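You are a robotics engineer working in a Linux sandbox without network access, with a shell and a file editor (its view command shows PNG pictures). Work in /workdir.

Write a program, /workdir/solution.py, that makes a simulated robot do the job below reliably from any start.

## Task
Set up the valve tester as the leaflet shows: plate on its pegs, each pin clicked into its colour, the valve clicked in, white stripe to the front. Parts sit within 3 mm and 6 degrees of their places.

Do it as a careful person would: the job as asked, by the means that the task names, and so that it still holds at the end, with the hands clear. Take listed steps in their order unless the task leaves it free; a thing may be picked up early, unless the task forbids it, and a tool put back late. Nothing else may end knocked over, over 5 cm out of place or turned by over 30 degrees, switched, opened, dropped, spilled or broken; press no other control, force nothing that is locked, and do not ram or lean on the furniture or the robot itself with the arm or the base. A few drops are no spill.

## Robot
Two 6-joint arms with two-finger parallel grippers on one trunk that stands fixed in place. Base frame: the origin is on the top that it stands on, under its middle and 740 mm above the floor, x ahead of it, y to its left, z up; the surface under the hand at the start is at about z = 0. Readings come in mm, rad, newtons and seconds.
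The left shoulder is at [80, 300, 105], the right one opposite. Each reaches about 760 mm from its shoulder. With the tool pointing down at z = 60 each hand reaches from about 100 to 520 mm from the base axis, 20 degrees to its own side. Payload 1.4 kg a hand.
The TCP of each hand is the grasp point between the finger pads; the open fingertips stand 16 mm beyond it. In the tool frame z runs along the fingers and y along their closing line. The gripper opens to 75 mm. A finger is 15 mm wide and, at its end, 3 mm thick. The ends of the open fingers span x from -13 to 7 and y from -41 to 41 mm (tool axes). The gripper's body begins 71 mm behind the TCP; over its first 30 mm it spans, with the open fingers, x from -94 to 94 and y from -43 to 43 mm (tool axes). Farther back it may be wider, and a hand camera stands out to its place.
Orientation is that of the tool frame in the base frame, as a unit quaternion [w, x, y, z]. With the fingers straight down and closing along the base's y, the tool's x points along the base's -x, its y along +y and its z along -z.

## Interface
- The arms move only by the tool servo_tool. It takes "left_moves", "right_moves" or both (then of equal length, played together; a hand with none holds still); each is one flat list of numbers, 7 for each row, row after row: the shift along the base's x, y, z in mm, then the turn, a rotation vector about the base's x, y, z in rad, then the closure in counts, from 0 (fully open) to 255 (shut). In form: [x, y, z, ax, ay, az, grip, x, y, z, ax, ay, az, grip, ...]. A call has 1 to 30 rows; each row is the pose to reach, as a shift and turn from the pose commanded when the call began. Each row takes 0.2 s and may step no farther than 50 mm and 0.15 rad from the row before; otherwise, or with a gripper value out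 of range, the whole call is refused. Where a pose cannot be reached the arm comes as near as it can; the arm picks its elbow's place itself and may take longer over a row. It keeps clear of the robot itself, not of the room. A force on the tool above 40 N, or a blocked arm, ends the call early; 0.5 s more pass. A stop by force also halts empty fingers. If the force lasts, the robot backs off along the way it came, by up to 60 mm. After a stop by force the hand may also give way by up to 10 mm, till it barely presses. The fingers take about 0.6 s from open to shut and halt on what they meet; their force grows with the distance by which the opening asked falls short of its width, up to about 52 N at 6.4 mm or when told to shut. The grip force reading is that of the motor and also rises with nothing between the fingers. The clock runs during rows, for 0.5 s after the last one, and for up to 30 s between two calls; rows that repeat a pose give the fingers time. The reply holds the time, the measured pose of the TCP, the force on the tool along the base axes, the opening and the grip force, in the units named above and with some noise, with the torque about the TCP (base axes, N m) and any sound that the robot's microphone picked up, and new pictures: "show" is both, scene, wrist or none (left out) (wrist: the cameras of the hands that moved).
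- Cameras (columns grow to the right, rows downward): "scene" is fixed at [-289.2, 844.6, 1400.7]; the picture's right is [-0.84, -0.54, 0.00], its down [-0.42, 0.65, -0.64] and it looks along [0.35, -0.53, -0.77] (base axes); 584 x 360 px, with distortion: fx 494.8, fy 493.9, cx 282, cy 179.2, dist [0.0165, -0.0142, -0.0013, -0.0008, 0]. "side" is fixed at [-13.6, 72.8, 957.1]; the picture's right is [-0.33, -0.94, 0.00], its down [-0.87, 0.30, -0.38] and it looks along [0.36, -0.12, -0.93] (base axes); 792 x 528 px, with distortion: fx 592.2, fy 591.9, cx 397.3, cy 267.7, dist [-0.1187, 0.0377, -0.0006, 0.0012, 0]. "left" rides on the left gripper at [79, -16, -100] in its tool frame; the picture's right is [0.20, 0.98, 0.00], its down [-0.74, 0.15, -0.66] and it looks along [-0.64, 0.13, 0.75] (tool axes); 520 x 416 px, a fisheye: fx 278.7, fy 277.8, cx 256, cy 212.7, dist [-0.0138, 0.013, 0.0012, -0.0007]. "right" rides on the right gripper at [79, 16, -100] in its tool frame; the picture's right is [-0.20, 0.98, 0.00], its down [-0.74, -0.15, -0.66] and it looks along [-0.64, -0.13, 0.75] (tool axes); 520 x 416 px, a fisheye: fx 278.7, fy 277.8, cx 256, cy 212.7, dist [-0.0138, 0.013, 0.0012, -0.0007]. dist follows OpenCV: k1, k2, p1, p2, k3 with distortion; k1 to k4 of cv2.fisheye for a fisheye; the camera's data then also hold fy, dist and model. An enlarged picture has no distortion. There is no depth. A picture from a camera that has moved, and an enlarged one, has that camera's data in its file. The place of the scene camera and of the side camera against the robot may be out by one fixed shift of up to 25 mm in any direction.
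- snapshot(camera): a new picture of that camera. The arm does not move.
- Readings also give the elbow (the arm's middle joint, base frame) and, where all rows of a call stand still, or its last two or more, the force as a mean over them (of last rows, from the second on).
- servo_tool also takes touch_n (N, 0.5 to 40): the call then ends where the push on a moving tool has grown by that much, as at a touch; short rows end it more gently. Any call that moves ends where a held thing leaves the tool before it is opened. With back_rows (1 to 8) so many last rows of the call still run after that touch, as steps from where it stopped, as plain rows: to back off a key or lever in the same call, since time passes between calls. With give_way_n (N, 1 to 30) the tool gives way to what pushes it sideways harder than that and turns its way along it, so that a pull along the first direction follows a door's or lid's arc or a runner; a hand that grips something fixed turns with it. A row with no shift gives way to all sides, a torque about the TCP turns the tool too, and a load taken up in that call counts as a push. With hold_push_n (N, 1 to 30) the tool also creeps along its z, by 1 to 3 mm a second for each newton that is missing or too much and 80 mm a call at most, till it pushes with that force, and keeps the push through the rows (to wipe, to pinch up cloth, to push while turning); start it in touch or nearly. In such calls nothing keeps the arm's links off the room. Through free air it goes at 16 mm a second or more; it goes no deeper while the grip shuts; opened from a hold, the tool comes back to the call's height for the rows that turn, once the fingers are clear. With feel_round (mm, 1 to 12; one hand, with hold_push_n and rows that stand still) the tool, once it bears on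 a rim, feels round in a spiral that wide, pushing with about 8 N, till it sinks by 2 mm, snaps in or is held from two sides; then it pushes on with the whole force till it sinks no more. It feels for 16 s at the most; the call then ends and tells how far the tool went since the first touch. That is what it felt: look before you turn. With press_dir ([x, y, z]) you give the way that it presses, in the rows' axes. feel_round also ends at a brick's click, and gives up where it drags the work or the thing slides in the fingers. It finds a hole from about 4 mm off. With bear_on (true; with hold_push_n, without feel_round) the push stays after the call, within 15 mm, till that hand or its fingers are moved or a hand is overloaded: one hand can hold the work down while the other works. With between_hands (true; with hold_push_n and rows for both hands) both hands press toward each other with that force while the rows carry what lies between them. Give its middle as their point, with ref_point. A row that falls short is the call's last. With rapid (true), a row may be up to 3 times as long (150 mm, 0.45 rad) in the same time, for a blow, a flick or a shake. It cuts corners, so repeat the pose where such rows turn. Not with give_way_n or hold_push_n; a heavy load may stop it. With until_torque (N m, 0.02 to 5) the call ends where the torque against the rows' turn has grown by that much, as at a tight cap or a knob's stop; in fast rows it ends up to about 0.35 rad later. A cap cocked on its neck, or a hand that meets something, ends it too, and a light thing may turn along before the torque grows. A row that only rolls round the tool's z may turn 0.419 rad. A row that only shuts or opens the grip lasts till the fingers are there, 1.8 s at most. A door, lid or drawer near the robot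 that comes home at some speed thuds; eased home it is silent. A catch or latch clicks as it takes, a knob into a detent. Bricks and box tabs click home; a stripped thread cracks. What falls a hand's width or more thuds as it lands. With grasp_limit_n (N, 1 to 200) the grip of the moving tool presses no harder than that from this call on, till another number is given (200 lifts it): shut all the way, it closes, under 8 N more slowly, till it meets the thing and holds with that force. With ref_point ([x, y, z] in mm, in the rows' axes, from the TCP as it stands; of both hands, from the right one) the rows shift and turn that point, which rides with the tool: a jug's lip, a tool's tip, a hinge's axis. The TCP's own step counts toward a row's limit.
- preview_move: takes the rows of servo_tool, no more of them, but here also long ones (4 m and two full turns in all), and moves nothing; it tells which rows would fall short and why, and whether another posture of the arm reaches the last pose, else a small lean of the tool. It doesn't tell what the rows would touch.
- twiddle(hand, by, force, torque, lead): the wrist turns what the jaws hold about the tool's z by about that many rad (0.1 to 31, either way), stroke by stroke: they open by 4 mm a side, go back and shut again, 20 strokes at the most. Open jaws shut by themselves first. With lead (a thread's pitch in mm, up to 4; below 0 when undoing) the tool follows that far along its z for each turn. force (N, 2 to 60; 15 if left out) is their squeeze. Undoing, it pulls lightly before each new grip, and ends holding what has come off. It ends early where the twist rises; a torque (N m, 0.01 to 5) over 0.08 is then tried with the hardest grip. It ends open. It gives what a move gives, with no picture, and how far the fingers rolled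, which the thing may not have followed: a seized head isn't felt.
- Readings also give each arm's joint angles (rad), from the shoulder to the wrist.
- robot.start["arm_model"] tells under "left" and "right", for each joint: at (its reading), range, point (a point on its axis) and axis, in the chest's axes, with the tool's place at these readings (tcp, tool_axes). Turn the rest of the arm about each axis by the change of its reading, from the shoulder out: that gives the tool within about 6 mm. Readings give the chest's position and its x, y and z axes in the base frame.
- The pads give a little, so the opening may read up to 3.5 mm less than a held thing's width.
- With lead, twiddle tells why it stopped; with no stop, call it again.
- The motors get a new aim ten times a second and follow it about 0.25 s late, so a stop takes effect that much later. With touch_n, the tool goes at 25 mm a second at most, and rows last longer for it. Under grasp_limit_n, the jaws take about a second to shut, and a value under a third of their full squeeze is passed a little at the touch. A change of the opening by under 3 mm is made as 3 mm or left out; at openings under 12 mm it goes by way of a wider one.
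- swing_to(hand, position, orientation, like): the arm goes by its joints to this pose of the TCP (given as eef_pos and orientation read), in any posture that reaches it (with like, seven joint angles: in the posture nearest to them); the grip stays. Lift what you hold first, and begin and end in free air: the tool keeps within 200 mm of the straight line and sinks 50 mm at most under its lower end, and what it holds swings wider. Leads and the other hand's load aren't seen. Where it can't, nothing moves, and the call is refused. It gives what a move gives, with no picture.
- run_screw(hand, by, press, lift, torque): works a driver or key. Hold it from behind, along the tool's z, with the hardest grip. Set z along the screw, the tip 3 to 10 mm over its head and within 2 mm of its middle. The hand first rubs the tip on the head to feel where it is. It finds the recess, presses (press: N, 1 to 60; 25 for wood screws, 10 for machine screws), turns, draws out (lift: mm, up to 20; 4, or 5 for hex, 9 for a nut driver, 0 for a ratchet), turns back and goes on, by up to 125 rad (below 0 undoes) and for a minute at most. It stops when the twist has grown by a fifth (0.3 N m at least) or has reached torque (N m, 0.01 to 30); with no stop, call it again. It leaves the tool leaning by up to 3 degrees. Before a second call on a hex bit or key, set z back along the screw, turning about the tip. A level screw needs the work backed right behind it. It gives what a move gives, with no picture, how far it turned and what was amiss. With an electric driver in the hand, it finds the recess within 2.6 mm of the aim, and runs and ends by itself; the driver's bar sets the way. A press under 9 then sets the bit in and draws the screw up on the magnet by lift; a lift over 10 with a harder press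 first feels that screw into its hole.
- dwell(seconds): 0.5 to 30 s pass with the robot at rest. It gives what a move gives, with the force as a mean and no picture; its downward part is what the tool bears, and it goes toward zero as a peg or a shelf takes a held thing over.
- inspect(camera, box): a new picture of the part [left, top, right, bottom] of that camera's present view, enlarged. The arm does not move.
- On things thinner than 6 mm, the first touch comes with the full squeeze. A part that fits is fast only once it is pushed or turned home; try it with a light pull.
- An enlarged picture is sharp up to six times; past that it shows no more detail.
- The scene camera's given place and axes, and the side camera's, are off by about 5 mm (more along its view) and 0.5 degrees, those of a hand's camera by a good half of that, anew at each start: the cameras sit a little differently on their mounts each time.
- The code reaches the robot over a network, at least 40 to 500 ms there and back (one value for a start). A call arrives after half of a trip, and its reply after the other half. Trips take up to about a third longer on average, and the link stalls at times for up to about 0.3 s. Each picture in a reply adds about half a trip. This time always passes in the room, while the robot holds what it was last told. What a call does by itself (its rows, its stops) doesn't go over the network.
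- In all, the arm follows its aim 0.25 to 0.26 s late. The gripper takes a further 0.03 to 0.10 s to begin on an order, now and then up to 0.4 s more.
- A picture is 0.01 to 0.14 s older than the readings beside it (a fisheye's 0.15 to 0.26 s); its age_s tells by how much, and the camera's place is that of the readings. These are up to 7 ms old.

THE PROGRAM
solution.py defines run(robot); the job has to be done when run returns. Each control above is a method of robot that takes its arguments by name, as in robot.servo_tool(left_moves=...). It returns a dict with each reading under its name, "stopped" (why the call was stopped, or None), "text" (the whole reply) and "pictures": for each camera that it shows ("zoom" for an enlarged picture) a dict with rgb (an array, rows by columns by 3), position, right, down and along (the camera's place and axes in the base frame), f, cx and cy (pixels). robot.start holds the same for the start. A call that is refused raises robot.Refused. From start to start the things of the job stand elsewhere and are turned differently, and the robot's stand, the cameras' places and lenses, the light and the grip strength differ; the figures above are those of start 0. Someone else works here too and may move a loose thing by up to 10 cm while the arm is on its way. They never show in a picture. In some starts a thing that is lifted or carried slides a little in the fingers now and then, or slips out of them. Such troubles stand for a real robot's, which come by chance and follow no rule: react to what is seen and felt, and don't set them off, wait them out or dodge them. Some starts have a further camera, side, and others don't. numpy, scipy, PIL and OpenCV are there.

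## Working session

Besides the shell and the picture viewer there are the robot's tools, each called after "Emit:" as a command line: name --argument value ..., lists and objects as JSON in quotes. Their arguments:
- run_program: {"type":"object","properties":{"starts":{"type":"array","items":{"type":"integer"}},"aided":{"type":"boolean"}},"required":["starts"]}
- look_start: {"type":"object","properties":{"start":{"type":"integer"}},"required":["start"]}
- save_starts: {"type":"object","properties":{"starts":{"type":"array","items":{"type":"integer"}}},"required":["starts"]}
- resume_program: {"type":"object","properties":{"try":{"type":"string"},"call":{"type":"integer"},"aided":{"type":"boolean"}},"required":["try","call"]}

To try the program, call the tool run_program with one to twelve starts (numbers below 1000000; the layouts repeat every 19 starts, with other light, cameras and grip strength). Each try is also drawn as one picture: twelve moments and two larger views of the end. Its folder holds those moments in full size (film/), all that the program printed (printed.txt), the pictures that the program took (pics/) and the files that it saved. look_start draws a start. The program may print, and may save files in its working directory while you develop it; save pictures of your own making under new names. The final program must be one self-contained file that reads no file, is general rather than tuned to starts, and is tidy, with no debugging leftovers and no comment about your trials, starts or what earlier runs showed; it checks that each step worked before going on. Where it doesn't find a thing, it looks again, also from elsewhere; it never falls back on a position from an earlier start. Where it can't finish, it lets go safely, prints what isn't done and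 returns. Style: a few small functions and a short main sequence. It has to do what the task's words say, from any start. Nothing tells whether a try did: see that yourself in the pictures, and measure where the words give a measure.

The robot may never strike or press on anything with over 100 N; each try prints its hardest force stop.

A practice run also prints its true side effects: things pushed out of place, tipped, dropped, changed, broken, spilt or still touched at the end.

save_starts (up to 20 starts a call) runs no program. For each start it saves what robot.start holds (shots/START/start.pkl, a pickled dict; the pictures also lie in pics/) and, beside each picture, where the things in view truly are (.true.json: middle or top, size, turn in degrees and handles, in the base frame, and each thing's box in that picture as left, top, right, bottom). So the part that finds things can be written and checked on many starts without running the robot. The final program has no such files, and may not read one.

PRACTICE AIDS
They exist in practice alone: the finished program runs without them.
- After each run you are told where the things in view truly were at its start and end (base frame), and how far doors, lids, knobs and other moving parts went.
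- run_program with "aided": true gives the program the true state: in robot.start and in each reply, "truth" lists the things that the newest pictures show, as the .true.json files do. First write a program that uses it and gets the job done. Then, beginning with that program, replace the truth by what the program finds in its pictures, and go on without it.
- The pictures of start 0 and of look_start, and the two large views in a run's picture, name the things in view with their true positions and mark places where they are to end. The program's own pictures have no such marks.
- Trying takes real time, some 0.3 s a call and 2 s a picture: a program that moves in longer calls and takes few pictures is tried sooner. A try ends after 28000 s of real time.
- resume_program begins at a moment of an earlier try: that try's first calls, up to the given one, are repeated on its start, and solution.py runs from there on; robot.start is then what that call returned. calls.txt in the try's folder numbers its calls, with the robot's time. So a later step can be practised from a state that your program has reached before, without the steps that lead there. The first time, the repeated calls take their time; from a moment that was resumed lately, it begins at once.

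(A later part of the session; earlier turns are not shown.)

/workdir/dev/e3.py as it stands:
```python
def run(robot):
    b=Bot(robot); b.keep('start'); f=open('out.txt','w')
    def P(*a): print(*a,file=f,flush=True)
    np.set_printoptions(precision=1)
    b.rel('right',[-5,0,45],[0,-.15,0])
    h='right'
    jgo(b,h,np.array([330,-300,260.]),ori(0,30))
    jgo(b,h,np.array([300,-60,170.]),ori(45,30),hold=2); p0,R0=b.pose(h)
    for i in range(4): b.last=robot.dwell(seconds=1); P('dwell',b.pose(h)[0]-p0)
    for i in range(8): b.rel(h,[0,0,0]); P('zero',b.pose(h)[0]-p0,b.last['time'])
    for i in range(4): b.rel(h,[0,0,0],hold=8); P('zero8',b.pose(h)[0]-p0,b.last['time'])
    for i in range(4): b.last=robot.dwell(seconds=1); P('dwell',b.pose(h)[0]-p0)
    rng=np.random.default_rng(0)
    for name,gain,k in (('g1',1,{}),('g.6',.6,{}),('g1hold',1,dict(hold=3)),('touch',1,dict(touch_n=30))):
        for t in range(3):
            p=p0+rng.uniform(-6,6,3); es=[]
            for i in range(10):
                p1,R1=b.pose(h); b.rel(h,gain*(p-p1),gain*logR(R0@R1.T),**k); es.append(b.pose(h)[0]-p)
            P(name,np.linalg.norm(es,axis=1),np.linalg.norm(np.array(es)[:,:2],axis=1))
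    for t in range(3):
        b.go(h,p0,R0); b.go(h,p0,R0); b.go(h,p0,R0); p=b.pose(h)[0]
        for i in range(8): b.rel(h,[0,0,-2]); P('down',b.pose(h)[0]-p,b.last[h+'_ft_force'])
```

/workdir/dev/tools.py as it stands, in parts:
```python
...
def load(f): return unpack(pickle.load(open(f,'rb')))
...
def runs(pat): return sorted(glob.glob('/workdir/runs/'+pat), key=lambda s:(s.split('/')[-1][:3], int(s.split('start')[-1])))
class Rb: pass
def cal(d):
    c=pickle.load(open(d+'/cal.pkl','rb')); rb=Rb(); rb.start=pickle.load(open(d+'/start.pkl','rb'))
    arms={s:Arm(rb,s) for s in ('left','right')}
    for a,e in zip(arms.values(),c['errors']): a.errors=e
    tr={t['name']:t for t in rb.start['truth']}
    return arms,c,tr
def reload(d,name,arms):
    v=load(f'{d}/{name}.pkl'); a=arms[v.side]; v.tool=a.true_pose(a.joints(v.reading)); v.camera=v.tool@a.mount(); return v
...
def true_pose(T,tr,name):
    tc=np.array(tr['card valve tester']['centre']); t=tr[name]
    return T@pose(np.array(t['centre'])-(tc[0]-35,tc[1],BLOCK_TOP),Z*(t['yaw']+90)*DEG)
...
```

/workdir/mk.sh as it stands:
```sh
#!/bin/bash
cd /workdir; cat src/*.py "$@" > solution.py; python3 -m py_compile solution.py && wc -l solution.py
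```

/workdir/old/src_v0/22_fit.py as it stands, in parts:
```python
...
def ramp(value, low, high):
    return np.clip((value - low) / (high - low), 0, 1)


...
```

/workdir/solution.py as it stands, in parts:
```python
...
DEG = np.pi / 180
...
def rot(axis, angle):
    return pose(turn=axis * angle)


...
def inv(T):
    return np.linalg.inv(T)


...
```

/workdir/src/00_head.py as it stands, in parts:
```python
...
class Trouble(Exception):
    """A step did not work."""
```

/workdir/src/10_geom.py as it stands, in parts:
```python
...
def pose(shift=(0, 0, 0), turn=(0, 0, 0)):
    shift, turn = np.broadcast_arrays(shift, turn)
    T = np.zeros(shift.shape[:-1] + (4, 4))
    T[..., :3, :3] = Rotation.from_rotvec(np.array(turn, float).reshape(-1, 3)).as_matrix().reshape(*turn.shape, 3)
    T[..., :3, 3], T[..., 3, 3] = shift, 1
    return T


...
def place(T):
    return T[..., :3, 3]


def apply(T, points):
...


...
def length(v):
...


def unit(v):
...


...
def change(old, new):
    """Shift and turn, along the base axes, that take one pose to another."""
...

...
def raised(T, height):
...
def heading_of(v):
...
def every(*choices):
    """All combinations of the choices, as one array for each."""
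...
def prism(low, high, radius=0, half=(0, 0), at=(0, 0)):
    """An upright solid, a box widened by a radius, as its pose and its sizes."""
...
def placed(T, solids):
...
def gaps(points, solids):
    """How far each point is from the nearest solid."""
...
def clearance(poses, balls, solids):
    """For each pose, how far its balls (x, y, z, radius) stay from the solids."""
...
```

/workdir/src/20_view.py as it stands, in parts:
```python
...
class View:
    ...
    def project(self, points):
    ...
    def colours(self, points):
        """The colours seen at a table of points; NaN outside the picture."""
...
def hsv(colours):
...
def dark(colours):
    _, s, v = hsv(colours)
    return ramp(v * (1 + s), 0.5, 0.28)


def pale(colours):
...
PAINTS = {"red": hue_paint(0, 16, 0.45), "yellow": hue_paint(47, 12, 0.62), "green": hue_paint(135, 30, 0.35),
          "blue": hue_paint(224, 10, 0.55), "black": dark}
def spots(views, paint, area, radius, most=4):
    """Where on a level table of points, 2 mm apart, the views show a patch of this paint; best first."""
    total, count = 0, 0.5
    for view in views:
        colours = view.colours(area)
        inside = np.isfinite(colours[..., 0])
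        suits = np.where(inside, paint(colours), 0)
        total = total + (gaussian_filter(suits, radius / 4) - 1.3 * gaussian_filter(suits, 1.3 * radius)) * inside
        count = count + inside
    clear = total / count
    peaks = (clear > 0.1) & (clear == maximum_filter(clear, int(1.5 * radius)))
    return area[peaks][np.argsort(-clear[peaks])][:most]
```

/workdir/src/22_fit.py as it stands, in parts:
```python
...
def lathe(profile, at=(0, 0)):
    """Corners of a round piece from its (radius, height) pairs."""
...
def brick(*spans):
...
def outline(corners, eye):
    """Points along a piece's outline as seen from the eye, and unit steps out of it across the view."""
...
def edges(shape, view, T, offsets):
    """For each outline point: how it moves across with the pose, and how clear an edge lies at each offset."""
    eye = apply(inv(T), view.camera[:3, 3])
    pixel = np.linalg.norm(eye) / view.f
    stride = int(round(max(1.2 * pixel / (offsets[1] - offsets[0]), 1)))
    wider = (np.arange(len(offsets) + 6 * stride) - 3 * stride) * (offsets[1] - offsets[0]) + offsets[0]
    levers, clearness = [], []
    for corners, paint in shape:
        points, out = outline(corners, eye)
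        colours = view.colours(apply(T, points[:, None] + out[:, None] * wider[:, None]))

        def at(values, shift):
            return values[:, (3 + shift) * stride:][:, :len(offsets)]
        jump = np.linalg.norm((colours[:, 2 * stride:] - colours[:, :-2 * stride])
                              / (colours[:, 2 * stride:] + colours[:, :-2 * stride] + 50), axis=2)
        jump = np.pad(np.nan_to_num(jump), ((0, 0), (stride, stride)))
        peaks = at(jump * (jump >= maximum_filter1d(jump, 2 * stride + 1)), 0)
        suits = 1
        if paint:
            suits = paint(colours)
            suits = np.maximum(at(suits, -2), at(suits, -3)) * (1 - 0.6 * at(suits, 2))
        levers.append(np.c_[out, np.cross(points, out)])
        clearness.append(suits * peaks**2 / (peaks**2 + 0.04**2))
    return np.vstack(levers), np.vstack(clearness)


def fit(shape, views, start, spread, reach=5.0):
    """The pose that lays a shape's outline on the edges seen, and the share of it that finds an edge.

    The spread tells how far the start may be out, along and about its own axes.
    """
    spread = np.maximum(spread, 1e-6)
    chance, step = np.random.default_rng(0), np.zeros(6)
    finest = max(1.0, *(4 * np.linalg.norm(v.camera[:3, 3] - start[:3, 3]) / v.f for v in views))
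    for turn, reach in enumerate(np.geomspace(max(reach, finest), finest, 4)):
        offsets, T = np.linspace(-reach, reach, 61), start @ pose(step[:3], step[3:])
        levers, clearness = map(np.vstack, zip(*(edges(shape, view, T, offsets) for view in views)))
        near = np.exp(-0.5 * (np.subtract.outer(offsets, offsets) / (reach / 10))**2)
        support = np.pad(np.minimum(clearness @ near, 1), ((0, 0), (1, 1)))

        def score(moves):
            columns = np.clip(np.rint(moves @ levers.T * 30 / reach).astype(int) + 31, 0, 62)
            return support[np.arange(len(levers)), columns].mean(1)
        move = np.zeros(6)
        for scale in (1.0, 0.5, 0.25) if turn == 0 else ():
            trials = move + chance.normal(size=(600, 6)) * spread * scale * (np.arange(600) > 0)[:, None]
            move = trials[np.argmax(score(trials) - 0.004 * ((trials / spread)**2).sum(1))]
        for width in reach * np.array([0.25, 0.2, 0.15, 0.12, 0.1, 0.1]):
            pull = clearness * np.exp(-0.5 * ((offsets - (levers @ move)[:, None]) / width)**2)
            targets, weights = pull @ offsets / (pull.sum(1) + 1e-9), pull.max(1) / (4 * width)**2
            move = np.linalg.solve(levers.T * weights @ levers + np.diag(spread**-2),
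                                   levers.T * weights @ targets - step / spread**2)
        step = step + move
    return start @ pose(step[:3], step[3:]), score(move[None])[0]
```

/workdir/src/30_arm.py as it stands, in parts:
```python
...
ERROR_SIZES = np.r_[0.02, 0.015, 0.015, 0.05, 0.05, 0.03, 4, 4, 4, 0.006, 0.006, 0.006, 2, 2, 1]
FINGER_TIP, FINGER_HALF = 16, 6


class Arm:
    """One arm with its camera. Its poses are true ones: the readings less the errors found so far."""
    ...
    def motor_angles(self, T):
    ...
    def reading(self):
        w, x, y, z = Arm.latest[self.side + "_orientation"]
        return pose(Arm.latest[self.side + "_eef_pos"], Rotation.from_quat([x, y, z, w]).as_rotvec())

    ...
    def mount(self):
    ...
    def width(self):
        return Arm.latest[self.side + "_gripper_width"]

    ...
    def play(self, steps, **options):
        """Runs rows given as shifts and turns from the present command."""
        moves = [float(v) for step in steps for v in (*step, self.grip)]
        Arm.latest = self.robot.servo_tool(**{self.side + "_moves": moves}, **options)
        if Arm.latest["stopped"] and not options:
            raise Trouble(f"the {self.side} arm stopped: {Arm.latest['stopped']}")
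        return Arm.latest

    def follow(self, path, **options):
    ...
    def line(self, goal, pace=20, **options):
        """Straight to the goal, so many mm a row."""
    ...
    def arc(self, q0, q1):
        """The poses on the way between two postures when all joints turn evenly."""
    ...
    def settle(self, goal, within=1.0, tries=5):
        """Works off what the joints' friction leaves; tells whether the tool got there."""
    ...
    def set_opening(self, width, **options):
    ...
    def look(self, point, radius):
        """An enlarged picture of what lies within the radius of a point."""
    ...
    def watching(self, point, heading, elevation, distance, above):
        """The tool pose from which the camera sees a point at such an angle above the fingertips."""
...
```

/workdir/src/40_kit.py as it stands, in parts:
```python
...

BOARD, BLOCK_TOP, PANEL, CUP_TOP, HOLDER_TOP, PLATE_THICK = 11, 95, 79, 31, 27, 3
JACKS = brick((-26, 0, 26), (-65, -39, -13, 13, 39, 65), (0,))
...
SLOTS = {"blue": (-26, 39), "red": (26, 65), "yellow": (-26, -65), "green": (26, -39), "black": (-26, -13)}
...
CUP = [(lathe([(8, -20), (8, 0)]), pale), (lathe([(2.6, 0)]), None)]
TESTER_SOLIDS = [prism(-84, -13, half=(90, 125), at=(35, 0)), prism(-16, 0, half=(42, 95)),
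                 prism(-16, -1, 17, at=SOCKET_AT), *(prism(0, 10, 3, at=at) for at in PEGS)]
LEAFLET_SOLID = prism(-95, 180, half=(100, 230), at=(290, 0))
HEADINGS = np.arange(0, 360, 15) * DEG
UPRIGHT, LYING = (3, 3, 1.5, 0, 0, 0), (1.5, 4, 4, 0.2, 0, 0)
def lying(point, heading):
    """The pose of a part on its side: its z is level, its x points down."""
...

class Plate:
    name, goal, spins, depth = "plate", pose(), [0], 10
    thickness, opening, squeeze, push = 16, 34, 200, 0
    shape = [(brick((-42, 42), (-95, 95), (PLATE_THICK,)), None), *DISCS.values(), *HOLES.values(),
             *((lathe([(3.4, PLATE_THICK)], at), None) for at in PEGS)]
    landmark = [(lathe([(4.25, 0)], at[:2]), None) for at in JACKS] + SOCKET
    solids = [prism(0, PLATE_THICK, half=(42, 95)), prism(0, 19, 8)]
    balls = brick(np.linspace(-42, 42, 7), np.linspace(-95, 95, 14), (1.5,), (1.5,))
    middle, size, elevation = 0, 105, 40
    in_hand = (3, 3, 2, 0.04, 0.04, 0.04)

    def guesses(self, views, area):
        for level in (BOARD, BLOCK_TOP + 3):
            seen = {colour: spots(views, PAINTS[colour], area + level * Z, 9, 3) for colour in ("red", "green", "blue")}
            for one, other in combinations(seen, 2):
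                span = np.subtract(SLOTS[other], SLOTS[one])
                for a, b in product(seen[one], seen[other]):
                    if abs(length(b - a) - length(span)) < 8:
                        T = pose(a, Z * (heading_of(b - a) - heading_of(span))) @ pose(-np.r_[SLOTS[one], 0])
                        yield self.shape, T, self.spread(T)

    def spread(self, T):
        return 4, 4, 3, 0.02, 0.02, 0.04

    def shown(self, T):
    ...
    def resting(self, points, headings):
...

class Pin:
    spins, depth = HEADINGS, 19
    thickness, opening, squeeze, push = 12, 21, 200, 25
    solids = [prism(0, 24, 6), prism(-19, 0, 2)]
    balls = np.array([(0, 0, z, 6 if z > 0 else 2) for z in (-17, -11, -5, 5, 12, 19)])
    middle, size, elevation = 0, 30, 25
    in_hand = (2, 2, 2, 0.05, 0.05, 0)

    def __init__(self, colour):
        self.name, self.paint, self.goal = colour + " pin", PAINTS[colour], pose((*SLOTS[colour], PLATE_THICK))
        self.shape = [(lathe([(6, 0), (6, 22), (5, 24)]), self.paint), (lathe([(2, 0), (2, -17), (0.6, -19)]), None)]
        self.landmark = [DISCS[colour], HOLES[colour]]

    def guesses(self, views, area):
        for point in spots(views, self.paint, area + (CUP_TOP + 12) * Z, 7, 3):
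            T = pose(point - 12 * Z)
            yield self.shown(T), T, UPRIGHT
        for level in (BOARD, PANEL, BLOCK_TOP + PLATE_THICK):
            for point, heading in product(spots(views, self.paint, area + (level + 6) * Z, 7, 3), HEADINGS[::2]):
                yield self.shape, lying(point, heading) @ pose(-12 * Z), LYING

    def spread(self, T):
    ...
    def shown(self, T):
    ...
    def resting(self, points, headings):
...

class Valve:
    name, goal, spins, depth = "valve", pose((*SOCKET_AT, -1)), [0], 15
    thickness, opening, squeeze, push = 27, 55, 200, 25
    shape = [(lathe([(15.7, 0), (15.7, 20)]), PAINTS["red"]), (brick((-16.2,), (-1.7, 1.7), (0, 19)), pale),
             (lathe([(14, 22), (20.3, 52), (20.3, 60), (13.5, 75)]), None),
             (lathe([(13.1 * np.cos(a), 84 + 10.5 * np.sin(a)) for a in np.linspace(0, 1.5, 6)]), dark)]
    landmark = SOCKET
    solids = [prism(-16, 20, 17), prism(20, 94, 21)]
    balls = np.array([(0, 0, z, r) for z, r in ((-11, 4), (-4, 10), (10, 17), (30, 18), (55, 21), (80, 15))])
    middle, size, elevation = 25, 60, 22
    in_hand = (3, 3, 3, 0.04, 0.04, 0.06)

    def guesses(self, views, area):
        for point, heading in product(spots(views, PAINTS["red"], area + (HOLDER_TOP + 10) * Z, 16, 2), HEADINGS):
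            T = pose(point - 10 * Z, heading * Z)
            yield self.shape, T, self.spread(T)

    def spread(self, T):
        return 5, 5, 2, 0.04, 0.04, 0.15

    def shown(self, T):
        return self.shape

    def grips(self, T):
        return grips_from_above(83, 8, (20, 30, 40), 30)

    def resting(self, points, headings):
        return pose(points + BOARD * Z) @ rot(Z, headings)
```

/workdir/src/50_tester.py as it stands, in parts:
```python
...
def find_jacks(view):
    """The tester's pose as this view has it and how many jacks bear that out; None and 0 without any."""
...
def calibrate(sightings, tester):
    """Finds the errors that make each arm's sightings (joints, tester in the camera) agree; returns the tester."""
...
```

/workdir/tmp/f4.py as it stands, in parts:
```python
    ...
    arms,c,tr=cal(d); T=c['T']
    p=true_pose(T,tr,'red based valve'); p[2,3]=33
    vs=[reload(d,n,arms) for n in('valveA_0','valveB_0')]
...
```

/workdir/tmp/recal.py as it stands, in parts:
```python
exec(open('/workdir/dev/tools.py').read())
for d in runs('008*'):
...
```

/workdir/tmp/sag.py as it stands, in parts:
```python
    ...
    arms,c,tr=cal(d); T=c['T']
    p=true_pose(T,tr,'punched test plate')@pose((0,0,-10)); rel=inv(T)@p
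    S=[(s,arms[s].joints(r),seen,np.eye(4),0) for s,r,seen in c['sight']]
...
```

```bash
cd /workdir && python3 - <<'E'
s=open('src/20_view.py').read()
s=s.replace('''    _, s, v = hsv(colours)
    return ramp(v * (1 + s), 0.5, 0.28)
''','''    red, _, blue = np.moveaxis(np.nan_to_num(colours), -1, 0)
    return ramp(hsv(colours)[2], 0.45, 0.27) * ramp((blue - red) / (blue + red + 30), 0.18, 0.1)


def brass(colours):
    red, green, blue = np.moveaxis(np.nan_to_num(colours), -1, 0)
    return 0.25 + 0.75 * ramp((np.minimum(red, green) - blue) / (blue + red + 30), -0.04, 0.06)
''')
s=s.replace("peaks = (clear > 0.1) &","peaks = (clear > max(0.1, 0.4 * clear.max())) &").replace("most=4","most=3")
open('src/20_view.py','w').write(s)
s=open('src/22_fit.py').read()
s=s.replace("suits = np.maximum(at(suits, -2), at(suits, -3)) * (1 - 0.6 * at(suits, 2))","suits = np.maximum(at(suits, -2), at(suits, -3)) * (1 - 0.5 * at(suits, 2))")
s=s.replace('''    return start @ pose(step[:3], step[3:]), score(move[None])[0]
''','''    close = abs(offsets - (levers @ move)[:, None]) < 0.2 + reach / 4
    return start @ pose(step[:3], step[3:]), (clearness * close).max(1).mean()
''')
open('src/22_fit.py','w').write(s)
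s=open('src/40_kit.py').read()
a=s.index("        for level in (BOARD, BLOCK_TOP + 3):"); b=s.index("    def spread(self, T):\n        return 4, 4, 3")
s=s[:a]+'''        seen = {colour: spots(views, PAINTS[colour], area + PLATE_THICK * Z, 9) for colour in ("red", "green", "blue")}
        for one, other in combinations(seen, 2):
            span = np.subtract(SLOTS[other], SLOTS[one])
            for a, b in product(seen[one], seen[other]):
                if abs(length((b - a)[:2]) - length(span)) < 10:
                    yield pose(a, Z * (heading_of(b - a) - heading_of(span))) @ pose(-np.r_[SLOTS[one], PLATE_THICK])

'''+s[b:]
a=s.index("        for point in spots(views, self.paint, area + (CUP_TOP"); b=s.index("    def spread(self, T):\n        return UPRIGHT")
s=s[:a]+'''        for point in spots(views, self.paint, area + (CUP_HEIGHT + 12) * Z, 7):
            yield pose(point - 12 * Z)
        for point, heading in product(spots(views, self.paint, area + 6 * Z, 7), HEADINGS[::2]):
            yield lying(point, heading) @ pose(-12 * Z)

'''+s[b:]
s=s.replace('''area + (HOLDER_TOP + 10) * Z, 16, 2), HEADINGS):
            T = pose(point - 10 * Z, heading * Z)
            yield self.shape, T, self.spread(T)
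''','''area + (HOLDER_HEIGHT + 10) * Z, 16, 2), HEADINGS):
            yield pose(point - 10 * Z, heading * Z)
''')
s=s.replace("BOARD, BLOCK_TOP, PANEL, CUP_TOP, HOLDER_TOP, PLATE_THICK = 11, 95, 79, 31, 27, 3","BOARD, PANEL, BLOCK_TOP = 11, 79, 95\nPLATE_THICK, CUP_HEIGHT, HOLDER_HEIGHT = 3, 20, 16")
s=s.replace("(0.6, -19)]), None)]","(0.6, -19)]), brass)]")
open('src/40_kit.py','w').write(s)
E
cat > tmp/t.py <<'E'
exec(open('/workdir/dev/tools.py').read())
import time
for d in runs('008*'):
    if not os.path.exists(d+'/cal.pkl'): continue
    arms,c,tr=cal(d); T=c['T']; t0=time.time(); print(d[-2:],end='')
    parts=[Plate()]+[Pin(k) for k in SLOTS]+[Valve()]
    for part in parts:
        side='left' if part.name=='plate' else 'right'; sg=1 if side=='left' else -1
        vs=[reload(d,f'sur_{side}{w}_0',arms) for w in 'AB']
        area=apply(raised(T,-BLOCK_TOP),np.stack(np.meshgrid(np.arange(-130,180,2.),sg*np.arange(125,400,2.),[BOARD],indexing='ij'),-1)[:,:,0])
        G=list(part.guesses(vs,area))
        res=sorted(((sc,q) for q,sc in (fit(part.shown(g),vs,g,part.spread(g),9) for g in G)),key=lambda t:-t[0])
        name={'plate':'punched test plate','valve':'red based valve'}.get(part.name,part.name); tp=true_pose(T,tr,name)
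        q=res[0][1]; other=[sc for sc,r in res if length(change(q,r)/(8,8,8,.4,.4,.4))>1]
        mid=apply(q,(0,0,{'plate':9.5,'valve':39.5}.get(part.name,2.5)))
        print(f' | {part.name[:3]} {res[0][0]:.2f}/{other[0] if other else 0:.2f} {"L" if q[2,2]<.5 else "U"}{length(mid-tp[:3,3]-(3,-1,-1)):.0f}'.replace('0.','.'),end='')
    print(f' {np.degrees(change(tp,q)[5]):.0f} {time.time()-t0:.0f}s')
E
python3 tmp/t.py
```

```text
t1 | pla .81/.00 U3 | blu .36/.29 L8 | red .66/.35 U2 | yel .70/.51 L2 | gre .80/.60 L2 | bla .58/.26 U2 | val .65/.61 U4 2 7s
t2 | pla .97/.00 U3 | blu .35/.33 L4 | red .58/.39 U1 | yel .53/.25 U1 | gre .74/.64 L2 | bla .60/.32 L2 | val .62/.62 U5 10 5s
t3 | pla .90/.00 U3 | blu .54/.24 U1 | red .65/.38 U1 | yel .54/.26 U1 | gre .55/.23 U1 | bla .68/.34 L1 | val .57/.52 U3 6 7s
t4 | pla .89/.00 U2 | blu .44/.20 U2 | red .54/.42 U3 | yel .50/.25 U3 | gre .83/.56 L3 | bla .47/.34 U3 | val .57/.52 U5 67 6s
25 | pla .95/.00 U4 | blu .50/.33 L8 | red .63/.34 U1 | yel .65/.23 U1 | gre .63/.21 U1 | bla .61/.35 U2 | val .64/.57 U1 -2 6s
26 | pla .93/.00 U4 | blu .53/.26 U1 | red .64/.35 U1 | yel .75/.58 L1 | gre .57/.22 U1 | bla .59/.32 U1 | val .63/.57 U1 -2 6s
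28 | pla .57/.00 U2 | blu .52/.23 U3 | red .64/.37 U2 | yel .52/.26 U3 | gre .66/.48 L3 | bla .57/.36 U3 | val .61/.61 U2 3 7s
48 | pla .97/.00 U3 | blu .63/.53 L1 | red .69/.50 L2 | yel .54/.23 U1 | gre .62/.19 U1 | bla .68/.25 U1 | val .58/.54 U1 4 7s
51 | pla .96/.00 U3 | blu .54/.23 U2 | red .56/.40 U2 | yel .54/.24 U2 | gre .57/.23 U3 | bla .58/.39 L2 | val .54/.53 U6 3 7s
52 | pla .92/.00 U4 | blu .63/.23 U2 | red .70/.39 U2 | yel .71/.26 U2 | gre .68/.53 L2 | bla .32/.30 L9 | val .62/.56 U2 -1 6s
72 | pla .94/.00 U1 | blu .52/.24 U2 | red .60/.41 U2 | yel .70/.49 L2 | gre .58/.20 U2 | bla .57/.36 U2 | val .59/.58 U1 1 7s
```

```bash
cd /workdir && python3 - <<'E'
s=open('src/40_kit.py').read()
a=s.index("        for point, heading in product(spots(views, PAINTS[\"red\"]"); b=s.index("    def spread(self, T):\n        return 5, 5, 2")
s=s[:a]+'''        for point in spots(views, PAINTS["red"], area + (HOLDER_HEIGHT + 10) * Z, 16, 2):
            yield self.by_stripe(views, fit(self.shape[:-1], views, pose(point - 10 * Z), (5, 5, 2, 0.04, 0.04, 0), 9)[0])

    def by_stripe(self, views, T):
        """The pose turned so that the stripe is where the views show white, or else where they cannot see."""
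        turned, white = T @ rot(Z, np.arange(360) * DEG), 0
        for view in views:
            facing = ramp(-unit(apply(inv(turned), place(view.camera))[:, :2])[:, 0], 0.3, 0.6)
            white = white + facing * (pale(view.colours(apply(turned, brick((-16,), (0,), (6, 10, 14))))).mean(1) - 0.4)
        return turned[gaussian_filter(white, 4, mode="wrap").argmax()]

'''+s[b:]
s=s.replace('''    shape = [(lathe([(15.7, 0), (15.7, 20)]), PAINTS["red"]), (brick((-16.2,), (-1.7, 1.7), (0, 19)), pale),
             (lathe([(14, 22), (20.3, 52), (20.3, 60), (13.5, 75)]), None),
             (lathe([(13.1 * np.cos(a), 84 + 10.5 * np.sin(a)) for a in np.linspace(0, 1.5, 6)]), dark)]
''','''    shape = [(lathe([(15.7, 0), (15.7, 20)]), PAINTS["red"]),
             (lathe([(14, 22), (20.3, 52), (20.3, 60), (13.5, 75)]), None),
             (lathe([(13.1 * np.cos(a), 84 + 10.5 * np.sin(a)) for a in np.linspace(0, 1.5, 6)]), dark),
             (brick((-16.2,), (-1.7, 1.7), (0, 19)), pale)]
''')
s=s.replace("return 5, 5, 2, 0.04, 0.04, 0.15","return 3, 3, 2, 0.04, 0.04, 0.08")
s=s.replace("class Plate:\n","class Plate:\n    pose = None\n").replace("class Pin:\n","class Pin:\n    pose = None\n").replace("class Valve:\n","class Valve:\n    pose = None\n")
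open('src/40_kit.py','w').write(s)
E
cat > src/60_bench.py <<'E'

# ---------------------------------------------------------------- the bench: what stands where, and moving about it

JACK_VIEWS = ((0, 42, 300, 18), (-45, 45, 230, 20), (-25, 50, 210, 25), (0, 25, 250, 22), (20, 50, 220, 28),
              (40, 40, 240, 22))     # heading and elevation (degrees), distance, angle above the fingertips
REGIONS = ((30, 250), (30, -250), (20, 0), (-110, 130), (-110, -130), (30, 400), (30, -400))


class Bench:
    def __init__(self, robot):
        self.arms = Arm(robot, "left"), Arm(robot, "right")
        self.parts = [Plate(), *(Pin(colour) for colour in SLOTS), Valve()]
        self.tester, self.cups, self.done = None, [], []

    def other(self, arm):
        return self.arms[arm is self.arms[0]]

    def nearest_arms(self, point):
        return sorted(self.arms, key=lambda arm: length(point - arm.base))

    def solids(self, arm, leave_out=None):
        """All that this arm's hand has to keep clear of."""
        solids = [prism(0, 170, 60, at=one.base[:2]) for one in self.arms] + [prism(0, 900, 60)]
        if self.tester is not None:
            solids += placed(self.tester, TESTER_SOLIDS + [LEAFLET_SOLID])
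        solids += [prism(0, BOARD + CUP_HEIGHT, 8, at=cup[:2]) for cup in self.cups]
        for part in self.parts:
            if part.pose is not None and part is not leave_out and part is not arm.load:
                solids += placed(part.pose, part.solids)
        return solids + placed(self.other(arm).tool(), HAND_SOLIDS)

    def area(self, middle, reach):
        """A table of points on whatever is uppermost round a place: tester, board or table."""
        x, y = np.meshgrid(*np.add.outer(apply(inv(self.tester), middle)[:2], np.arange(-reach, reach, 2.0)))
        block_top = BLOCK_TOP + PLATE_THICK * (self.parts[0] in self.done)
        z = np.select([(abs(x) < 42) & (abs(y) < 95), (abs(x - 35) < 90) & (abs(y) < 125),
                       (abs(x - 32) < 140) & (abs(y) < 370)], [block_top, PANEL, BOARD])
        return apply(self.tester, np.stack([x, y, z - BLOCK_TOP], -1))

    def go(self, arm, goal):
        """Swings the arm to a pose, lifting it at the shoulder as far as the way needs."""
        balls = arm.balls(arm.width())
        if arm.load:
            balls = np.r_[balls, np.c_[apply(arm.held, arm.load.balls[:, :3]), arm.load.balls[:, 3]]]
        solids = self.solids(arm) + [prism(-50, BOARD, 2000)]
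        q0, q1 = arm.motor_angles(arm.tool()), arm.motor_angles(goal)
        wanted = min(20, clearance(np.array([arm.tool(), goal]), balls, solids).min() - 3)
        ways = []
        for lifts in sorted(product((0, 0.1, 0.2, 0.35, 0.55), repeat=2), key=sum):
            postures = [q0, *(q - lift * np.eye(6)[1] for q, lift in zip((q0, q1), lifts) if lift), q1]
            path = np.vstack([arm.arc(a, b) for a, b in zip(postures, postures[1:])] + [[goal]])
            from_ends = np.minimum(length(place(path) - place(goal)), length(place(path) - place(arm.tool())))
            spare = (clearance(path, balls, solids) - np.minimum(wanted + 0.25 * from_ends, 20)).min()
            ways.append((spare, path))
            if spare > 0:
                break
        spare, path = max(ways, key=lambda way: way[0])
        if spare < -10:
            raise Trouble(f"no free way for the {arm.side} arm")
        arm.follow(path)

    def find_tester(self):
        """Looks at the jacks from many sides with both hands, and calibrates the arms on them."""
        for arm in self.arms:
            arm.line(raised(arm.tool(), 25))
            self.go(arm, arm.park)
        sightings, guesses = {}, [np.array((x, y, BLOCK_TOP)) for x in (300, 380, 230) for y in (0, -110, 110)]
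        for arm in self.arms:
            while self.tester is None:
                if not guesses:
                    raise Trouble("the tester is not to be seen")
                self.tester = self.sight_jacks(arm, guesses.pop(0), JACK_VIEWS[0], 170)[1]
            for manner in JACK_VIEWS:
                view, seen = self.sight_jacks(arm, place(self.tester), manner, 105)
                if seen is not None:
                    sightings.setdefault(arm, []).append((view.joints, inv(view.camera) @ seen))
                    self.tester = calibrate(sightings, self.tester)
            self.go(arm, arm.park)
            if len(sightings.get(arm, [])) < 3:
                raise Trouble(f"the {arm.side} camera does not make out the jacks")

    def sight_jacks(self, arm, point, manner, radius):
        heading, elevation, distance, above = np.array(manner) * (-np.sign(arm.base[1]) * DEG, DEG, 1, DEG)
        station = arm.watching(point, heading_of(point - arm.base) + heading, elevation, distance, above)
        if arm.margin(station) > 0.04:
            self.go(arm, station)
            for _ in range(2):
                view = arm.look(point, radius)
                seen, count = find_jacks(view)
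                if count >= 16:
                    return view, seen
                if count:
                    point, radius = place(seen), 120
        return None, None

    def station(self, arm, point, elevation, distance, across=(), leave_out=None):
        """A pose from which the camera has a free view of a point, crossing the lines from other cameras."""
        heading, tilt, far, above = every(HEADINGS, (-12, -6, 0, 8), (0.9, 1, 1.15), (16, 24, 32))
        poses = arm.watching(point, heading, (elevation + tilt) * DEG, distance * far, above * DEG)
        solids = self.solids(arm) + [prism(-50, BOARD, 2000)]
        liking = -abs(tilt) / 25 - 2 * abs(far - 1) - abs(above - 24) / 60
        for eye in across:
            liking = liking + 2.5 * np.minimum(abs(np.sin(heading - heading_of(point - eye))), 0.9)
        liking = liking + ramp(arm.margin(poses), 0, 0.3) - length(place(poses) - place(arm.tool())) / 500
        liking = liking + 2 * in_sight(place(poses @ arm.mount()), point, self.solids(arm, leave_out)[:-len(HAND_SOLIDS)])
        for index in np.argsort(-liking):
            if arm.margin(poses[index]) > 0.06 and clearance(poses[index], arm.balls(75), solids) > 20:
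                return poses[index]
        raise Trouble(f"the {arm.side} camera has nowhere to look from")

    def two_views(self, point, radius, elevation, distance, leave_out=None):
        arm, views = self.nearest_arms(point)[0], []
        self.park(self.other(arm))
        for _ in range(2):
            self.go(arm, self.station(arm, point, elevation, distance, [place(v.camera) for v in views], leave_out))
            views.append(arm.look(point, radius))
        return views

    def park(self, arm):
        if length(place(arm.tool()) - place(arm.park)) > 30:
            self.go(arm, arm.park)

    def survey(self, region):
        """Notes the loose parts and the cups that are to be seen in a region."""
        middle = self.area(apply(self.tester, (*region, 0)), 2)[1, 1]
        views, area = self.two_views(middle, 180, 58, 310), self.area(middle, 150)
        if abs(region[1]) > 125:
            area = np.where(area[..., 2:] < PANEL - 1, area, np.nan)
        for part in self.parts:
            if part not in self.done:
                found = best_fit(part, views, part.guesses(views, area), 9)
                if found is not None:
                    part.pose = found
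        for point in spots(views, pale, area + CUP_HEIGHT * Z, 9, 12):
            cup, score = fit(CUP, views, pose(point), UPRIGHT, 7)
            if score > 0.4 and point[2] < PANEL and all(length(place(cup) - known) > 10 for known in self.cups):
                self.cups.append(place(cup))

    def study(self, part):
        """Looks closely where a part was last seen; tells whether it is there."""
        middle = apply(part.pose, (0, 0, part.middle))
        views = self.two_views(middle, part.size + 12, part.elevation + 25, 150 + 2 * part.size, part)
        part.pose = best_fit(part, views, [part.pose, *part.guesses(views, self.area(middle, part.size + 10))], 6)
        return part.pose is not None

    def find(self, part):
        """Finds a part, searching outwards from where it was last seen."""
        last = apply(inv(self.tester), place(part.pose))[:2] if part.pose is not None else (30, 0)
        part.pose = None
        for region in 2 * sorted(REGIONS, key=lambda region: length(np.subtract(region, last))):
            self.survey(region)
            if part.pose is not None and self.study(part):
                return
        raise Trouble(f"the {part.name} is not to be seen")


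def in_sight(eyes, point, solids):
    """Whether the lines from the eyes to just above a point are free."""
    lines = point + 6 * Z + (eyes - point - 6 * Z)[..., None, :] * np.linspace(0.04, 0.8, 30)[:, None]
    return gaps(lines, solids).min(-1) > 3


def best_fit(part, views, guesses, reach):
    fits = [fit(part.shown(T), views, T, part.spread(T), reach) for T in guesses]
    T, score = max(fits, key=lambda one: one[1], default=(None, 0))
    return T if score > 0.3 else None

E
cat > src/70_plan.py <<'E'

# ---------------------------------------------------------------- choosing grips

LIFT = 30


def comfort(arm, poses, opening, solids):
    """How well the hand can come down to each pose, from 0 to 3; minus infinity where it cannot."""
    flat, balls = poses.reshape(-1, 4, 4), arm.balls(opening)
    margin = np.minimum(arm.margin(flat), arm.margin(raised(flat, LIFT)))
    room = np.where(margin > 0.07, 6.0, 0)
    room[room > 0] *= (apply(flat[room > 0], balls[:, :3])[..., 2] - balls[:, 3]).min(-1) > place(flat[room > 0])[:, 2].clip(0, BOARD) - 1
    for height in (0, 8, 18, LIFT):
        room[room > 1] = np.minimum(room[room > 1], clearance(raised(flat[room > 1], height), balls, solids))
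    return np.where(room > 1, room / 3 + ramp(margin, 0, 0.35), -np.inf).reshape(poses.shape[:-2])


def homing(bench, arm, part, grips):
    """The part's possible goal poses, and for each grip how well each can be reached and watched."""
    goals, solids = bench.tester @ part.goal @ rot(Z, part.spins), bench.solids(arm, part)[:-len(HAND_SOLIDS)]
    tools = goals @ grips[:, None]
    ease = comfort(arm, tools, part.opening, solids)
    possible = np.isfinite(ease)
    eyes = place(raised(tools[possible], part.depth) @ arm.mount())
    ease[possible] += np.where(in_sight(eyes, place(goals[0]), solids), 0, -np.inf)
    return goals, ease


def plan(bench, part):
    """The arm, its grip, and a place to lay the part down first if no grip serves for the goal as well."""
    grips, liking = part.grips(part.pose)
    choices = []
    for arm in bench.nearest_arms(place(part.pose)):
        picks = liking + comfort(arm, part.pose @ grips, part.opening, bench.solids(arm, part)[:-len(HAND_SOLIDS)])
        homes = homing(bench, arm, part, grips)[1].max(1)
        if np.isfinite(picks + homes).any():
            return arm, grips[np.argmax(picks + homes)], None
        choices.append((arm, picks, homes))
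    for arm, picks, homes in choices:
        usable = np.flatnonzero(np.isfinite(picks))
        if len(usable):
            for rest in resting_places(bench, arm, part, grips[np.isfinite(homes)]):
                solids = bench.solids(arm, part)[:-len(HAND_SOLIDS)]
                both = 2 * picks[usable] + comfort(arm, rest @ grips[usable], part.opening, solids)
                if np.isfinite(both).any():
                    return arm, grips[usable[both.argmax()]], rest
    raise Trouble(f"no grip reaches the {part.name}")


def resting_places(bench, arm, part, next_grips):
    """Free places on the board, first those where the part can best be taken by one of the next grips."""
    solids = bench.solids(arm, part)[:-len(HAND_SOLIDS)]
    x, y, heading = every(np.arange(-80, 150, 25), np.sign(arm.base[1]) * np.arange(160, 350, 25), HEADINGS)
    rests = part.resting(apply(bench.tester, np.c_[x, y, 0 * x]) * (1, 1, 0), heading)
    on_board = abs(apply(inv(bench.tester) @ rests, part.balls[:, :3])[..., :2] - (32, 0)) < (128, 358)
    rests = rests[on_board.all((1, 2)) & (clearance(rests, part.balls, solids) > 14)]
    liking = -length(place(rests) - place(part.pose)) / 200
    if len(next_grips):
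        liking += comfort(arm, rests[:, None] @ next_grips, part.opening + 10, solids).max(1).clip(-5)
    return rests[np.argsort(-liking)]

E
cat > src/80_skills.py <<'E'

# ---------------------------------------------------------------- handling

def pick(bench, arm, part, grip):
    """Comes down on a part, looking again on the way, grips it and lifts it."""
    bench.park(bench.other(arm))
    bench.go(arm, raised(part.pose @ grip, LIFT))
    arm.set_opening(part.opening, grasp_limit_n=part.squeeze)
    for height, lower in ((LIFT, 12), (12, 0)):
        arm.settle(raised(part.pose @ grip, height), 1.5)
        view = arm.look(apply(part.pose, (0, 0, part.middle)), part.size + 5)
        seen, score = fit(part.shown(part.pose), [view], part.pose, np.multiply(part.spread(part.pose), 0.5))
        if score < 0.25:
            raise Trouble(f"the {part.name} has moved")
        part.pose = seen
        arm.settle(raised(part.pose @ grip, height), 1.2, 2)
        arm.line(raised(part.pose @ grip, lower), 5)
    arm.settle(part.pose @ grip, 1.2, 3)
    arm.set_opening(0)
    arm.load, arm.held = part, inv(arm.tool()) @ part.pose
    check_hold(arm)
    arm.line(raised(arm.tool(), LIFT), 6)
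    check_hold(arm)


def check_hold(arm):
    if arm.width() < 1.5:
        part, arm.load = arm.load, None
        raise Trouble(f"the {part.name} is not between the fingers")


def let_go(arm):
    part, arm.load = arm.load, None
    part.pose = arm.tool() @ arm.held
    arm.set_opening(arm.width() + part.opening - part.thickness + 2)
    arm.line(raised(arm.tool(), LIFT), 6)


def lay_down(bench, arm, rest):
    tool = rest @ inv(arm.held)
    bench.go(arm, raised(tool, LIFT))
    check_hold(arm)
    for height in (8, 0):
        arm.line(raised(tool, height), 5)
        arm.settle(raised(tool, height), 1.5, 2)
    let_go(arm)


def look_at_goal(bench, arm, part):
    """A view of the part's place, its camera put right by the landmarks there."""
    point = apply(bench.tester @ part.goal, (0, 0, part.middle + part.depth / 2))
    view = arm.look(point, part.size)
    seen = fit(part.landmark, [view], bench.tester, (1.5, 1.5, 1.5, 0, 0, 0), 4)[0]
    view.camera = bench.tester @ inv(seen) @ view.camera
    return view


def measure(bench, arm, part, reach=3):
    """Sees with both cameras where the held part is; returns its shift and turn from its goal."""
    check_hold(arm)
    views = [look_at_goal(bench, one, part) for one in (arm, bench.other(arm))]
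    part.pose, score = fit(part.shape, views, arm.tool() @ arm.held, np.multiply(part.in_hand, reach / 4), reach)
    arm.held = inv(arm.tool()) @ part.pose
    return change(part.target, part.pose)


def line_up(bench, arm, part):
    """Brings the held part to just over its holes."""
    for _ in range(8):
        off = measure(bench, arm, part)
        aside, height = length(off[:2]) + part.size * abs(off[5]) * (len(part.spins) == 1), off[2] - part.depth
        if aside < 1 and height < 3.5 and length(off[3:5]) < 2 * DEG:
            return
        arm.settle(raised(part.target, part.depth + 2) @ inv(arm.held), 0.6)


def insert(bench, arm, part):
    goals, ease = homing(bench, arm, part, inv(arm.held)[None])
    part.target = goals[ease.argmax()]
    hover = raised(part.target, part.depth + 12)
    bench.go(arm, hover @ inv(arm.held))
    arm.settle(hover @ inv(arm.held), 2)
    watcher, point = bench.other(arm), place(part.target)
    bench.go(watcher, bench.station(watcher, point, part.elevation, 210 + part.size, [place(arm.tool() @ arm.mount())], part))
    measure(bench, arm, part, 7)
    for _ in range(5):
        line_up(bench, arm, part)
        arm.line(raised(part.target, part.depth - 6) @ inv(arm.held), 2, touch_n=8)
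        if measure(bench, arm, part)[2] < part.depth - 3:
            break
        arm.line(raised(part.target, part.depth + 3) @ inv(arm.held), 2)
    else:
        raise Trouble(f"the {part.name} does not find its way in")
    for _ in range(3):
        arm.play(np.zeros((12, 6)), hold_push_n=part.push or 4, press_dir=[0, 0, -1])
        if measure(bench, arm, part)[2] < 1:
            break
    let_go(arm)
    off = fit(part.shown(part.pose), [look_at_goal(bench, one, part) for one in bench.arms], part.pose, part.in_hand)[0]
    part.pose = off
    return change(part.target, off)

E
cat > src/90_main.py <<'E'

def install(bench, part):
    for _ in range(4):
        bench.find(part)
        arm, grip, rest = plan(bench, part)
        pick(bench, arm, part, grip)
        if rest is None:
            insert(bench, arm, part)
            bench.done.append(part)
            return
        lay_down(bench, arm, rest)


def run(robot):
    bench = Bench(robot)
    bench.find_tester()
    for region in REGIONS[1::-1]:
        bench.survey(region)
    for part in bench.parts:
        install(bench, part)
    for arm in bench.arms:
        bench.park(arm)
E
python3 - <<'E'
s=open('/workdir/src/30_arm.py').read()
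s=s.replace("FINGER_TIP, FINGER_HALF = 16, 6\n","""FINGER_TIP, FINGER_HALF = 16, 6
HAND_SOLIDS = [prism(-30, 16, half=(28, 44), at=(-22, 0)), prism(-130, -30, half=(98, 46), at=(3, 0)),
               prism(-330, -130, 45, at=(-45, 0))]
""")
open('/workdir/src/30_arm.py','w').write(s)
E
cat > dev/harness.py <<'E'

import pickle as _pk, time as _time, traceback as _tb, sys as _sys
np.set_printoptions(precision=1, suppress=True, linewidth=200)
_f = open('out.txt', 'w'); _N = [0, 0]; _S = {}
D6 = np.array([1, 1, 1, 57.3, 57.3, 57.3])
def P(*a):
    print(f"[{_N[0]} {Arm.latest['time']:.0f}s]" if Arm.latest else '', *a, file=_f, flush=True)
def _overlay(v, items):
    im = np.nan_to_num(v.rgb).astype(np.uint8)[..., ::-1].copy()
    for j, (shape, T) in enumerate(items):
        eye = apply(inv(T), v.camera[:3, 3])
        for corners, _ in shape:
            for u in np.clip(v.project(apply(T, outline(corners, eye)[0])), -1000, 2000):
                cv2.circle(im, (int(u[0] * 16), int(u[1] * 16)), 14, [(255, 0, 255), (0, 255, 0)][j % 2], -1, cv2.LINE_AA, 4)
    return im
def _wrap(owner, name, after=None, before=None):
    get = (lambda: owner[name]) if isinstance(owner, dict) else (lambda: getattr(owner, name))
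    try: f = get()
    except (KeyError, AttributeError): return
    def g(*a, **k):
        if before: before(*a, **k)
        t = _time.process_time(); r = f(*a, **k); _S['cpu'] = _time.process_time() - t
        if after: after(r, *a, **k)
        return r
    owner.__setitem__(name, g) if isinstance(owner, dict) else setattr(owner, name, g)
class _Robot:
    def __init__(self, r): self._r, self.start, self.Refused = r, r.start, r.Refused
    def __getattr__(self, name):
        f = getattr(self._r, name)
        def g(**k):
            r = f(**k); _N[0] += 1
            if name == 'servo_tool':
                side = 'left' if 'left_moves' in k else 'right'; m = np.reshape(k[side + '_moves'], (-1, 7))
                opts = {a: b for a, b in k.items() if not a.endswith('moves')}
                extra = {a: b for a, b in r.items() if a not in self.start and b is not None}
                if opts or r['stopped'] or extra or _S.get('loud') or m[-1, 6] != _S.get(side):
                    print(f"   [{_N[0]} {r['time']:.0f}s] {side[0]} n{len(m)}", m[-1, :3], opts or '', 'pos', np.array(r[side + '_eef_pos']), 'F', np.array(r[side + '_ft_force']),
                          'w', r[side + '_gripper_width'], r['stopped'] or '', extra or '', file=_f, flush=True)
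                _S[side] = m[-1, 6]
            return r
        return g
def _looked(v, arm, point, radius):
    _N[1] += 1; v.n = _N[1]; v.side = arm.side; v.width = arm.width(); v.given = v.camera.copy()
    d = dict(v.__dict__); d['rgb'] = cv2.imencode('.png', v.rgb.astype(np.uint8))[1]; _pk.dump(d, open(f'v{v.n:03}.pkl', 'wb'))
def _fitted(r, shape, views, start, spread, reach=5):
    caller = _sys._getframe(2).f_code.co_name
    if caller in ('best_fit', '<listcomp>', 'guesses', 'survey', '<genexpr>'): return
    _pk.dump(dict(caller=caller, views=[(v.n, v.camera) for v in views], start=start, spread=spread, reach=reach, result=r, part=_S.get('part')), _log); _log.flush()
    if caller == 'look_at_goal': views[0].reg = f'{views[0].side[0]}{views[0].n} {r[1]:.2f} {change(start, r[0])[:3]}'; views[0].lm = shape, start; return
    P(f'  fit {caller}', [getattr(v, 'reg', v.n) for v in views], f'{r[1]:.2f}', 'moved', change(start, r[0]) * D6)
    for v in views: cv2.imwrite(f'o{v.n:03}.jpg', _overlay(v, [(shape, r[0])] + ([v.lm] if hasattr(v, 'lm') else [])))
def _best(r, part, views, guesses, reach):
    if r is not None:
        sc = fit.__wrapped__(part.shown(r), views, r, part.spread(r), 3)[1]
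        P(f'  seen {part.name} v{views[0].n} {sc:.2f}', place(r), 'z-axis', (r[:3, 2] * 100).round(), f'hd {np.degrees(heading_of(r[:, 0] if r[2, 2] > .7 else r[:, 2])):.0f}')
        if reach < 9:
            for v in views: cv2.imwrite(f'o{v.n:03}.jpg', _overlay(v, [(part.shown(r), r)]))
def _planned(r, bench, part):
    t = part.pose @ r[1]
    P(f'plan {part.name} {_S["cpu"]:.1f}s', r[0].side, 'tool z', (t[:3, 2] * 100).round(), 'x', (t[:3, 0] * 100).round(), 'grip', place(r[1]), 'rest', None if r[2] is None else place(r[2]))
_log = open('fits.pkl', 'wb'); _G = globals(); _fit = fit
_wrap(Arm, 'look', _looked); _wrap(_G, 'fit', _fitted); fit.__wrapped__ = _fit; _wrap(_G, 'best_fit', _best); _wrap(_G, 'plan', _planned)
_wrap(_G, 'measure', lambda r, *a, **k: P('     off', r * D6))
_wrap(_G, 'install', None, lambda b, p: (_S.update(part=p.name, bench=b), P('=====', p.name)))
for _n in ('pick', 'insert', 'lay_down', 'let_go', 'line_up', 'press_home', 'recover'): _wrap(_G, _n, None, lambda *a, _n=_n, **k: P('--', _n))
_wrap(_G, 'insert', lambda r, *a: P('inserted', r * D6 if r is not None else ''))
_wrap(Bench, 'survey', lambda r, b, region: P('survey', region, f'{_S["cpu"]:.1f}s cups', [tuple(c[:2].round().astype(int).tolist()) for c in b.cups]))
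_wrap(Bench, 'find_tester', lambda r, b: (P('tester', place(b.tester), np.degrees(heading_of(b.tester[:, 0])).round(1)), _pk.dump(dict(T=b.tester, errors=[a.errors for a in b.arms]), open('cal.pkl', 'wb'))))
Trouble.__init__ = lambda self, *a: (Exception.__init__(self, *a), P('TROUBLE', *a))[0]
_run = run
def run(robot):
    _pk.dump({k: v for k, v in robot.start.items()}, open('start.pkl', 'wb'))
    try: _run(_Robot(robot))
    except Exception: P('CRASH', _tb.format_exc())
    P('end; pictures', _N[1], 'cpu', round(_time.process_time()))
E
./mk.sh dev/harness.py
cat > dev/fake.py <<'E'
# dry run of the planner on the true layouts
exec(open('/workdir/dev/tools.py').read())
import time
def make(tx,ty):
    rb=Rb(); rb.start=pickle.load(open('/workdir/shots/0/start.pkl','rb')); b=Bench(rb)
    for a in b.arms: a.tool=lambda a=a: a.park
    b.tester=pose((tx-37,ty,BLOCK_TOP))
    cups=dict(green=(-70,-180),red=(-70,-230),black=(-70,-280),yellow=(-20,-205),blue=(-20,-255))
    b.cups=[np.array((tx+x,ty+y,31.)) for x,y in cups.values()]
    for p in b.parts[1:6]: x,y=cups[p.name.split()[0]]; p.pose=pose((tx+x,ty+y,31))
    b.parts[0].pose=pose((tx-5,ty+262,11)); b.parts[6].pose=pose((tx+60,ty-225,27),Z*25*DEG)
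    return b
def desc(a,t): return f'[tilt {np.degrees(np.arccos(-t[2,2]))*np.sign(-t[2,0]):.0f} hd {np.degrees(heading_of(-t[:,0] if abs(t[2,0])<.9 else t[:,2])):.0f} m {a.margin(t):.2f}]'
def solve(b,p,show=True):
    s=p.name[:4]; n=0
    for k in range(4):
        t0=time.time()
        try: a,g,rest=plan(b,p)
        except Trouble as e: s+=' FAIL'; n=9; break
        s+=f' {a.side[0]}{desc(a,p.pose@g)}'; n+=1
        if rest is None:
            goals,e=homing(b,a,p,g[None]); p.pose=goals[e.argmax()]; s+=f'->{desc(a,p.pose@g)} {time.time()-t0:.1f}s'; break
        s+=f' along {apply(g,(0,0,11))[2]:.0f} rest {apply(inv(b.tester),place(rest))[:2].round()} {time.time()-t0:.1f}s'; p.pose=rest
    else: s+=' LOOP'; n=9
    if n==9: p.pose=b.tester@p.goal
    b.done.append(p)
    if show or n>2: print(s,flush=True)
    return n
E
cat > tmp/t.py <<'E'
exec(open('/workdir/dev/fake.py').read())
for tx,ty in((362,75),(312,-75)):
    b=make(tx,ty); b.parts[0].pose=b.parts[0].pose@rot(Z,3.)
    b.parts[2].pose=lying(np.array((tx-70-14.2,ty-230,17)),np.pi/2)@pose(-12*Z)
    b.parts[4].pose=lying(np.array((tx-70-22,ty-180,17)),np.pi*1.2)@pose(-12*Z)
    for p in b.parts: solve(b,p)
E
python3 tmp/t.py
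```

```text
1074 solution.pyTraceback (most recent call last):
  File "/workdir/tmp/t.py", line 1, in <module>
    exec(open('/workdir/dev/fake.py').read())
    ~~~~^^^^^^^^^^^^^^^^^^^^^^^^^^^^^^^^^^^^^
  File "<string>", line 2, in <module>
  File "<string>", line 4, in <module>
  File "<string>", line 466, in <module>
  File "<string>", line 468, in Plate
TypeError: 'NoneType' object is not callable
```

```bash
cd /workdir && python3 - <<'E'
s=open('src/40_kit.py').read()
for n in ('Plate','Pin','Valve'): s=s.replace(f"class {n}:\n    pose = None\n",f"class {n}(Part):\n")
s=s.replace("class Plate(Part):","class Part:\n    pose = target = None\n\n\nclass Plate(Part):")
open('src/40_kit.py','w').write(s)
E
wc -l src/*; python3 tmp/t.py
```

```text
   21 src/00_head.py
   92 src/10_geom.py
   75 src/20_view.py
   87 src/22_fit.py
  151 src/30_arm.py
  150 src/40_kit.py
   72 src/50_tester.py
  167 src/60_bench.py
   61 src/70_plan.py
  102 src/80_skills.py
   22 src/90_main.py
 1000 total
plat l[tilt 20 hd 97 m 0.42]->[tilt 20 hd -75 m 0.52] 0.2s
blue r[tilt 25 hd 15 m 0.86]->[tilt 25 hd 45 m 0.52] 1.8s
red  FAIL
yell r[tilt 25 hd 75 m 0.82]->[tilt 25 hd 75 m 0.64] 2.1s
gree r[tilt 15 hd 36 m 0.86] along 24 rest [ -80. -185.] 3.8s r[tilt -33 hd 120 m 0.32]->[tilt 57 hd -0 m 0.68] 0.3s
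blac r[tilt 25 hd 15 m 0.68]->[tilt 25 hd 30 m 0.57] 1.7s
valv r[tilt 30 hd 70 m 0.57]->[tilt 30 hd 45 m 0.44] 0.1s
plat l[tilt 20 hd 67 m 0.38]->[tilt 20 hd -105 m 0.36] 0.1s
blue r[tilt 25 hd 45 m 0.72]->[tilt 25 hd 45 m 0.70] 2.1s
red  FAIL
yell r[tilt 25 hd 45 m 0.69]->[tilt 25 hd 45 m 0.65] 2.1s
gree FAIL
blac r[tilt 25 hd 15 m 0.56]->[tilt 25 hd 15 m 0.60] 2.0s
valv r[tilt 30 hd 25 m 0.74]->[tilt 30 hd -0 m 0.48] 0.1s
```

```bash
cd /workdir && ./mk.sh dev/harness.py
```

```text
1075 solution.py
```

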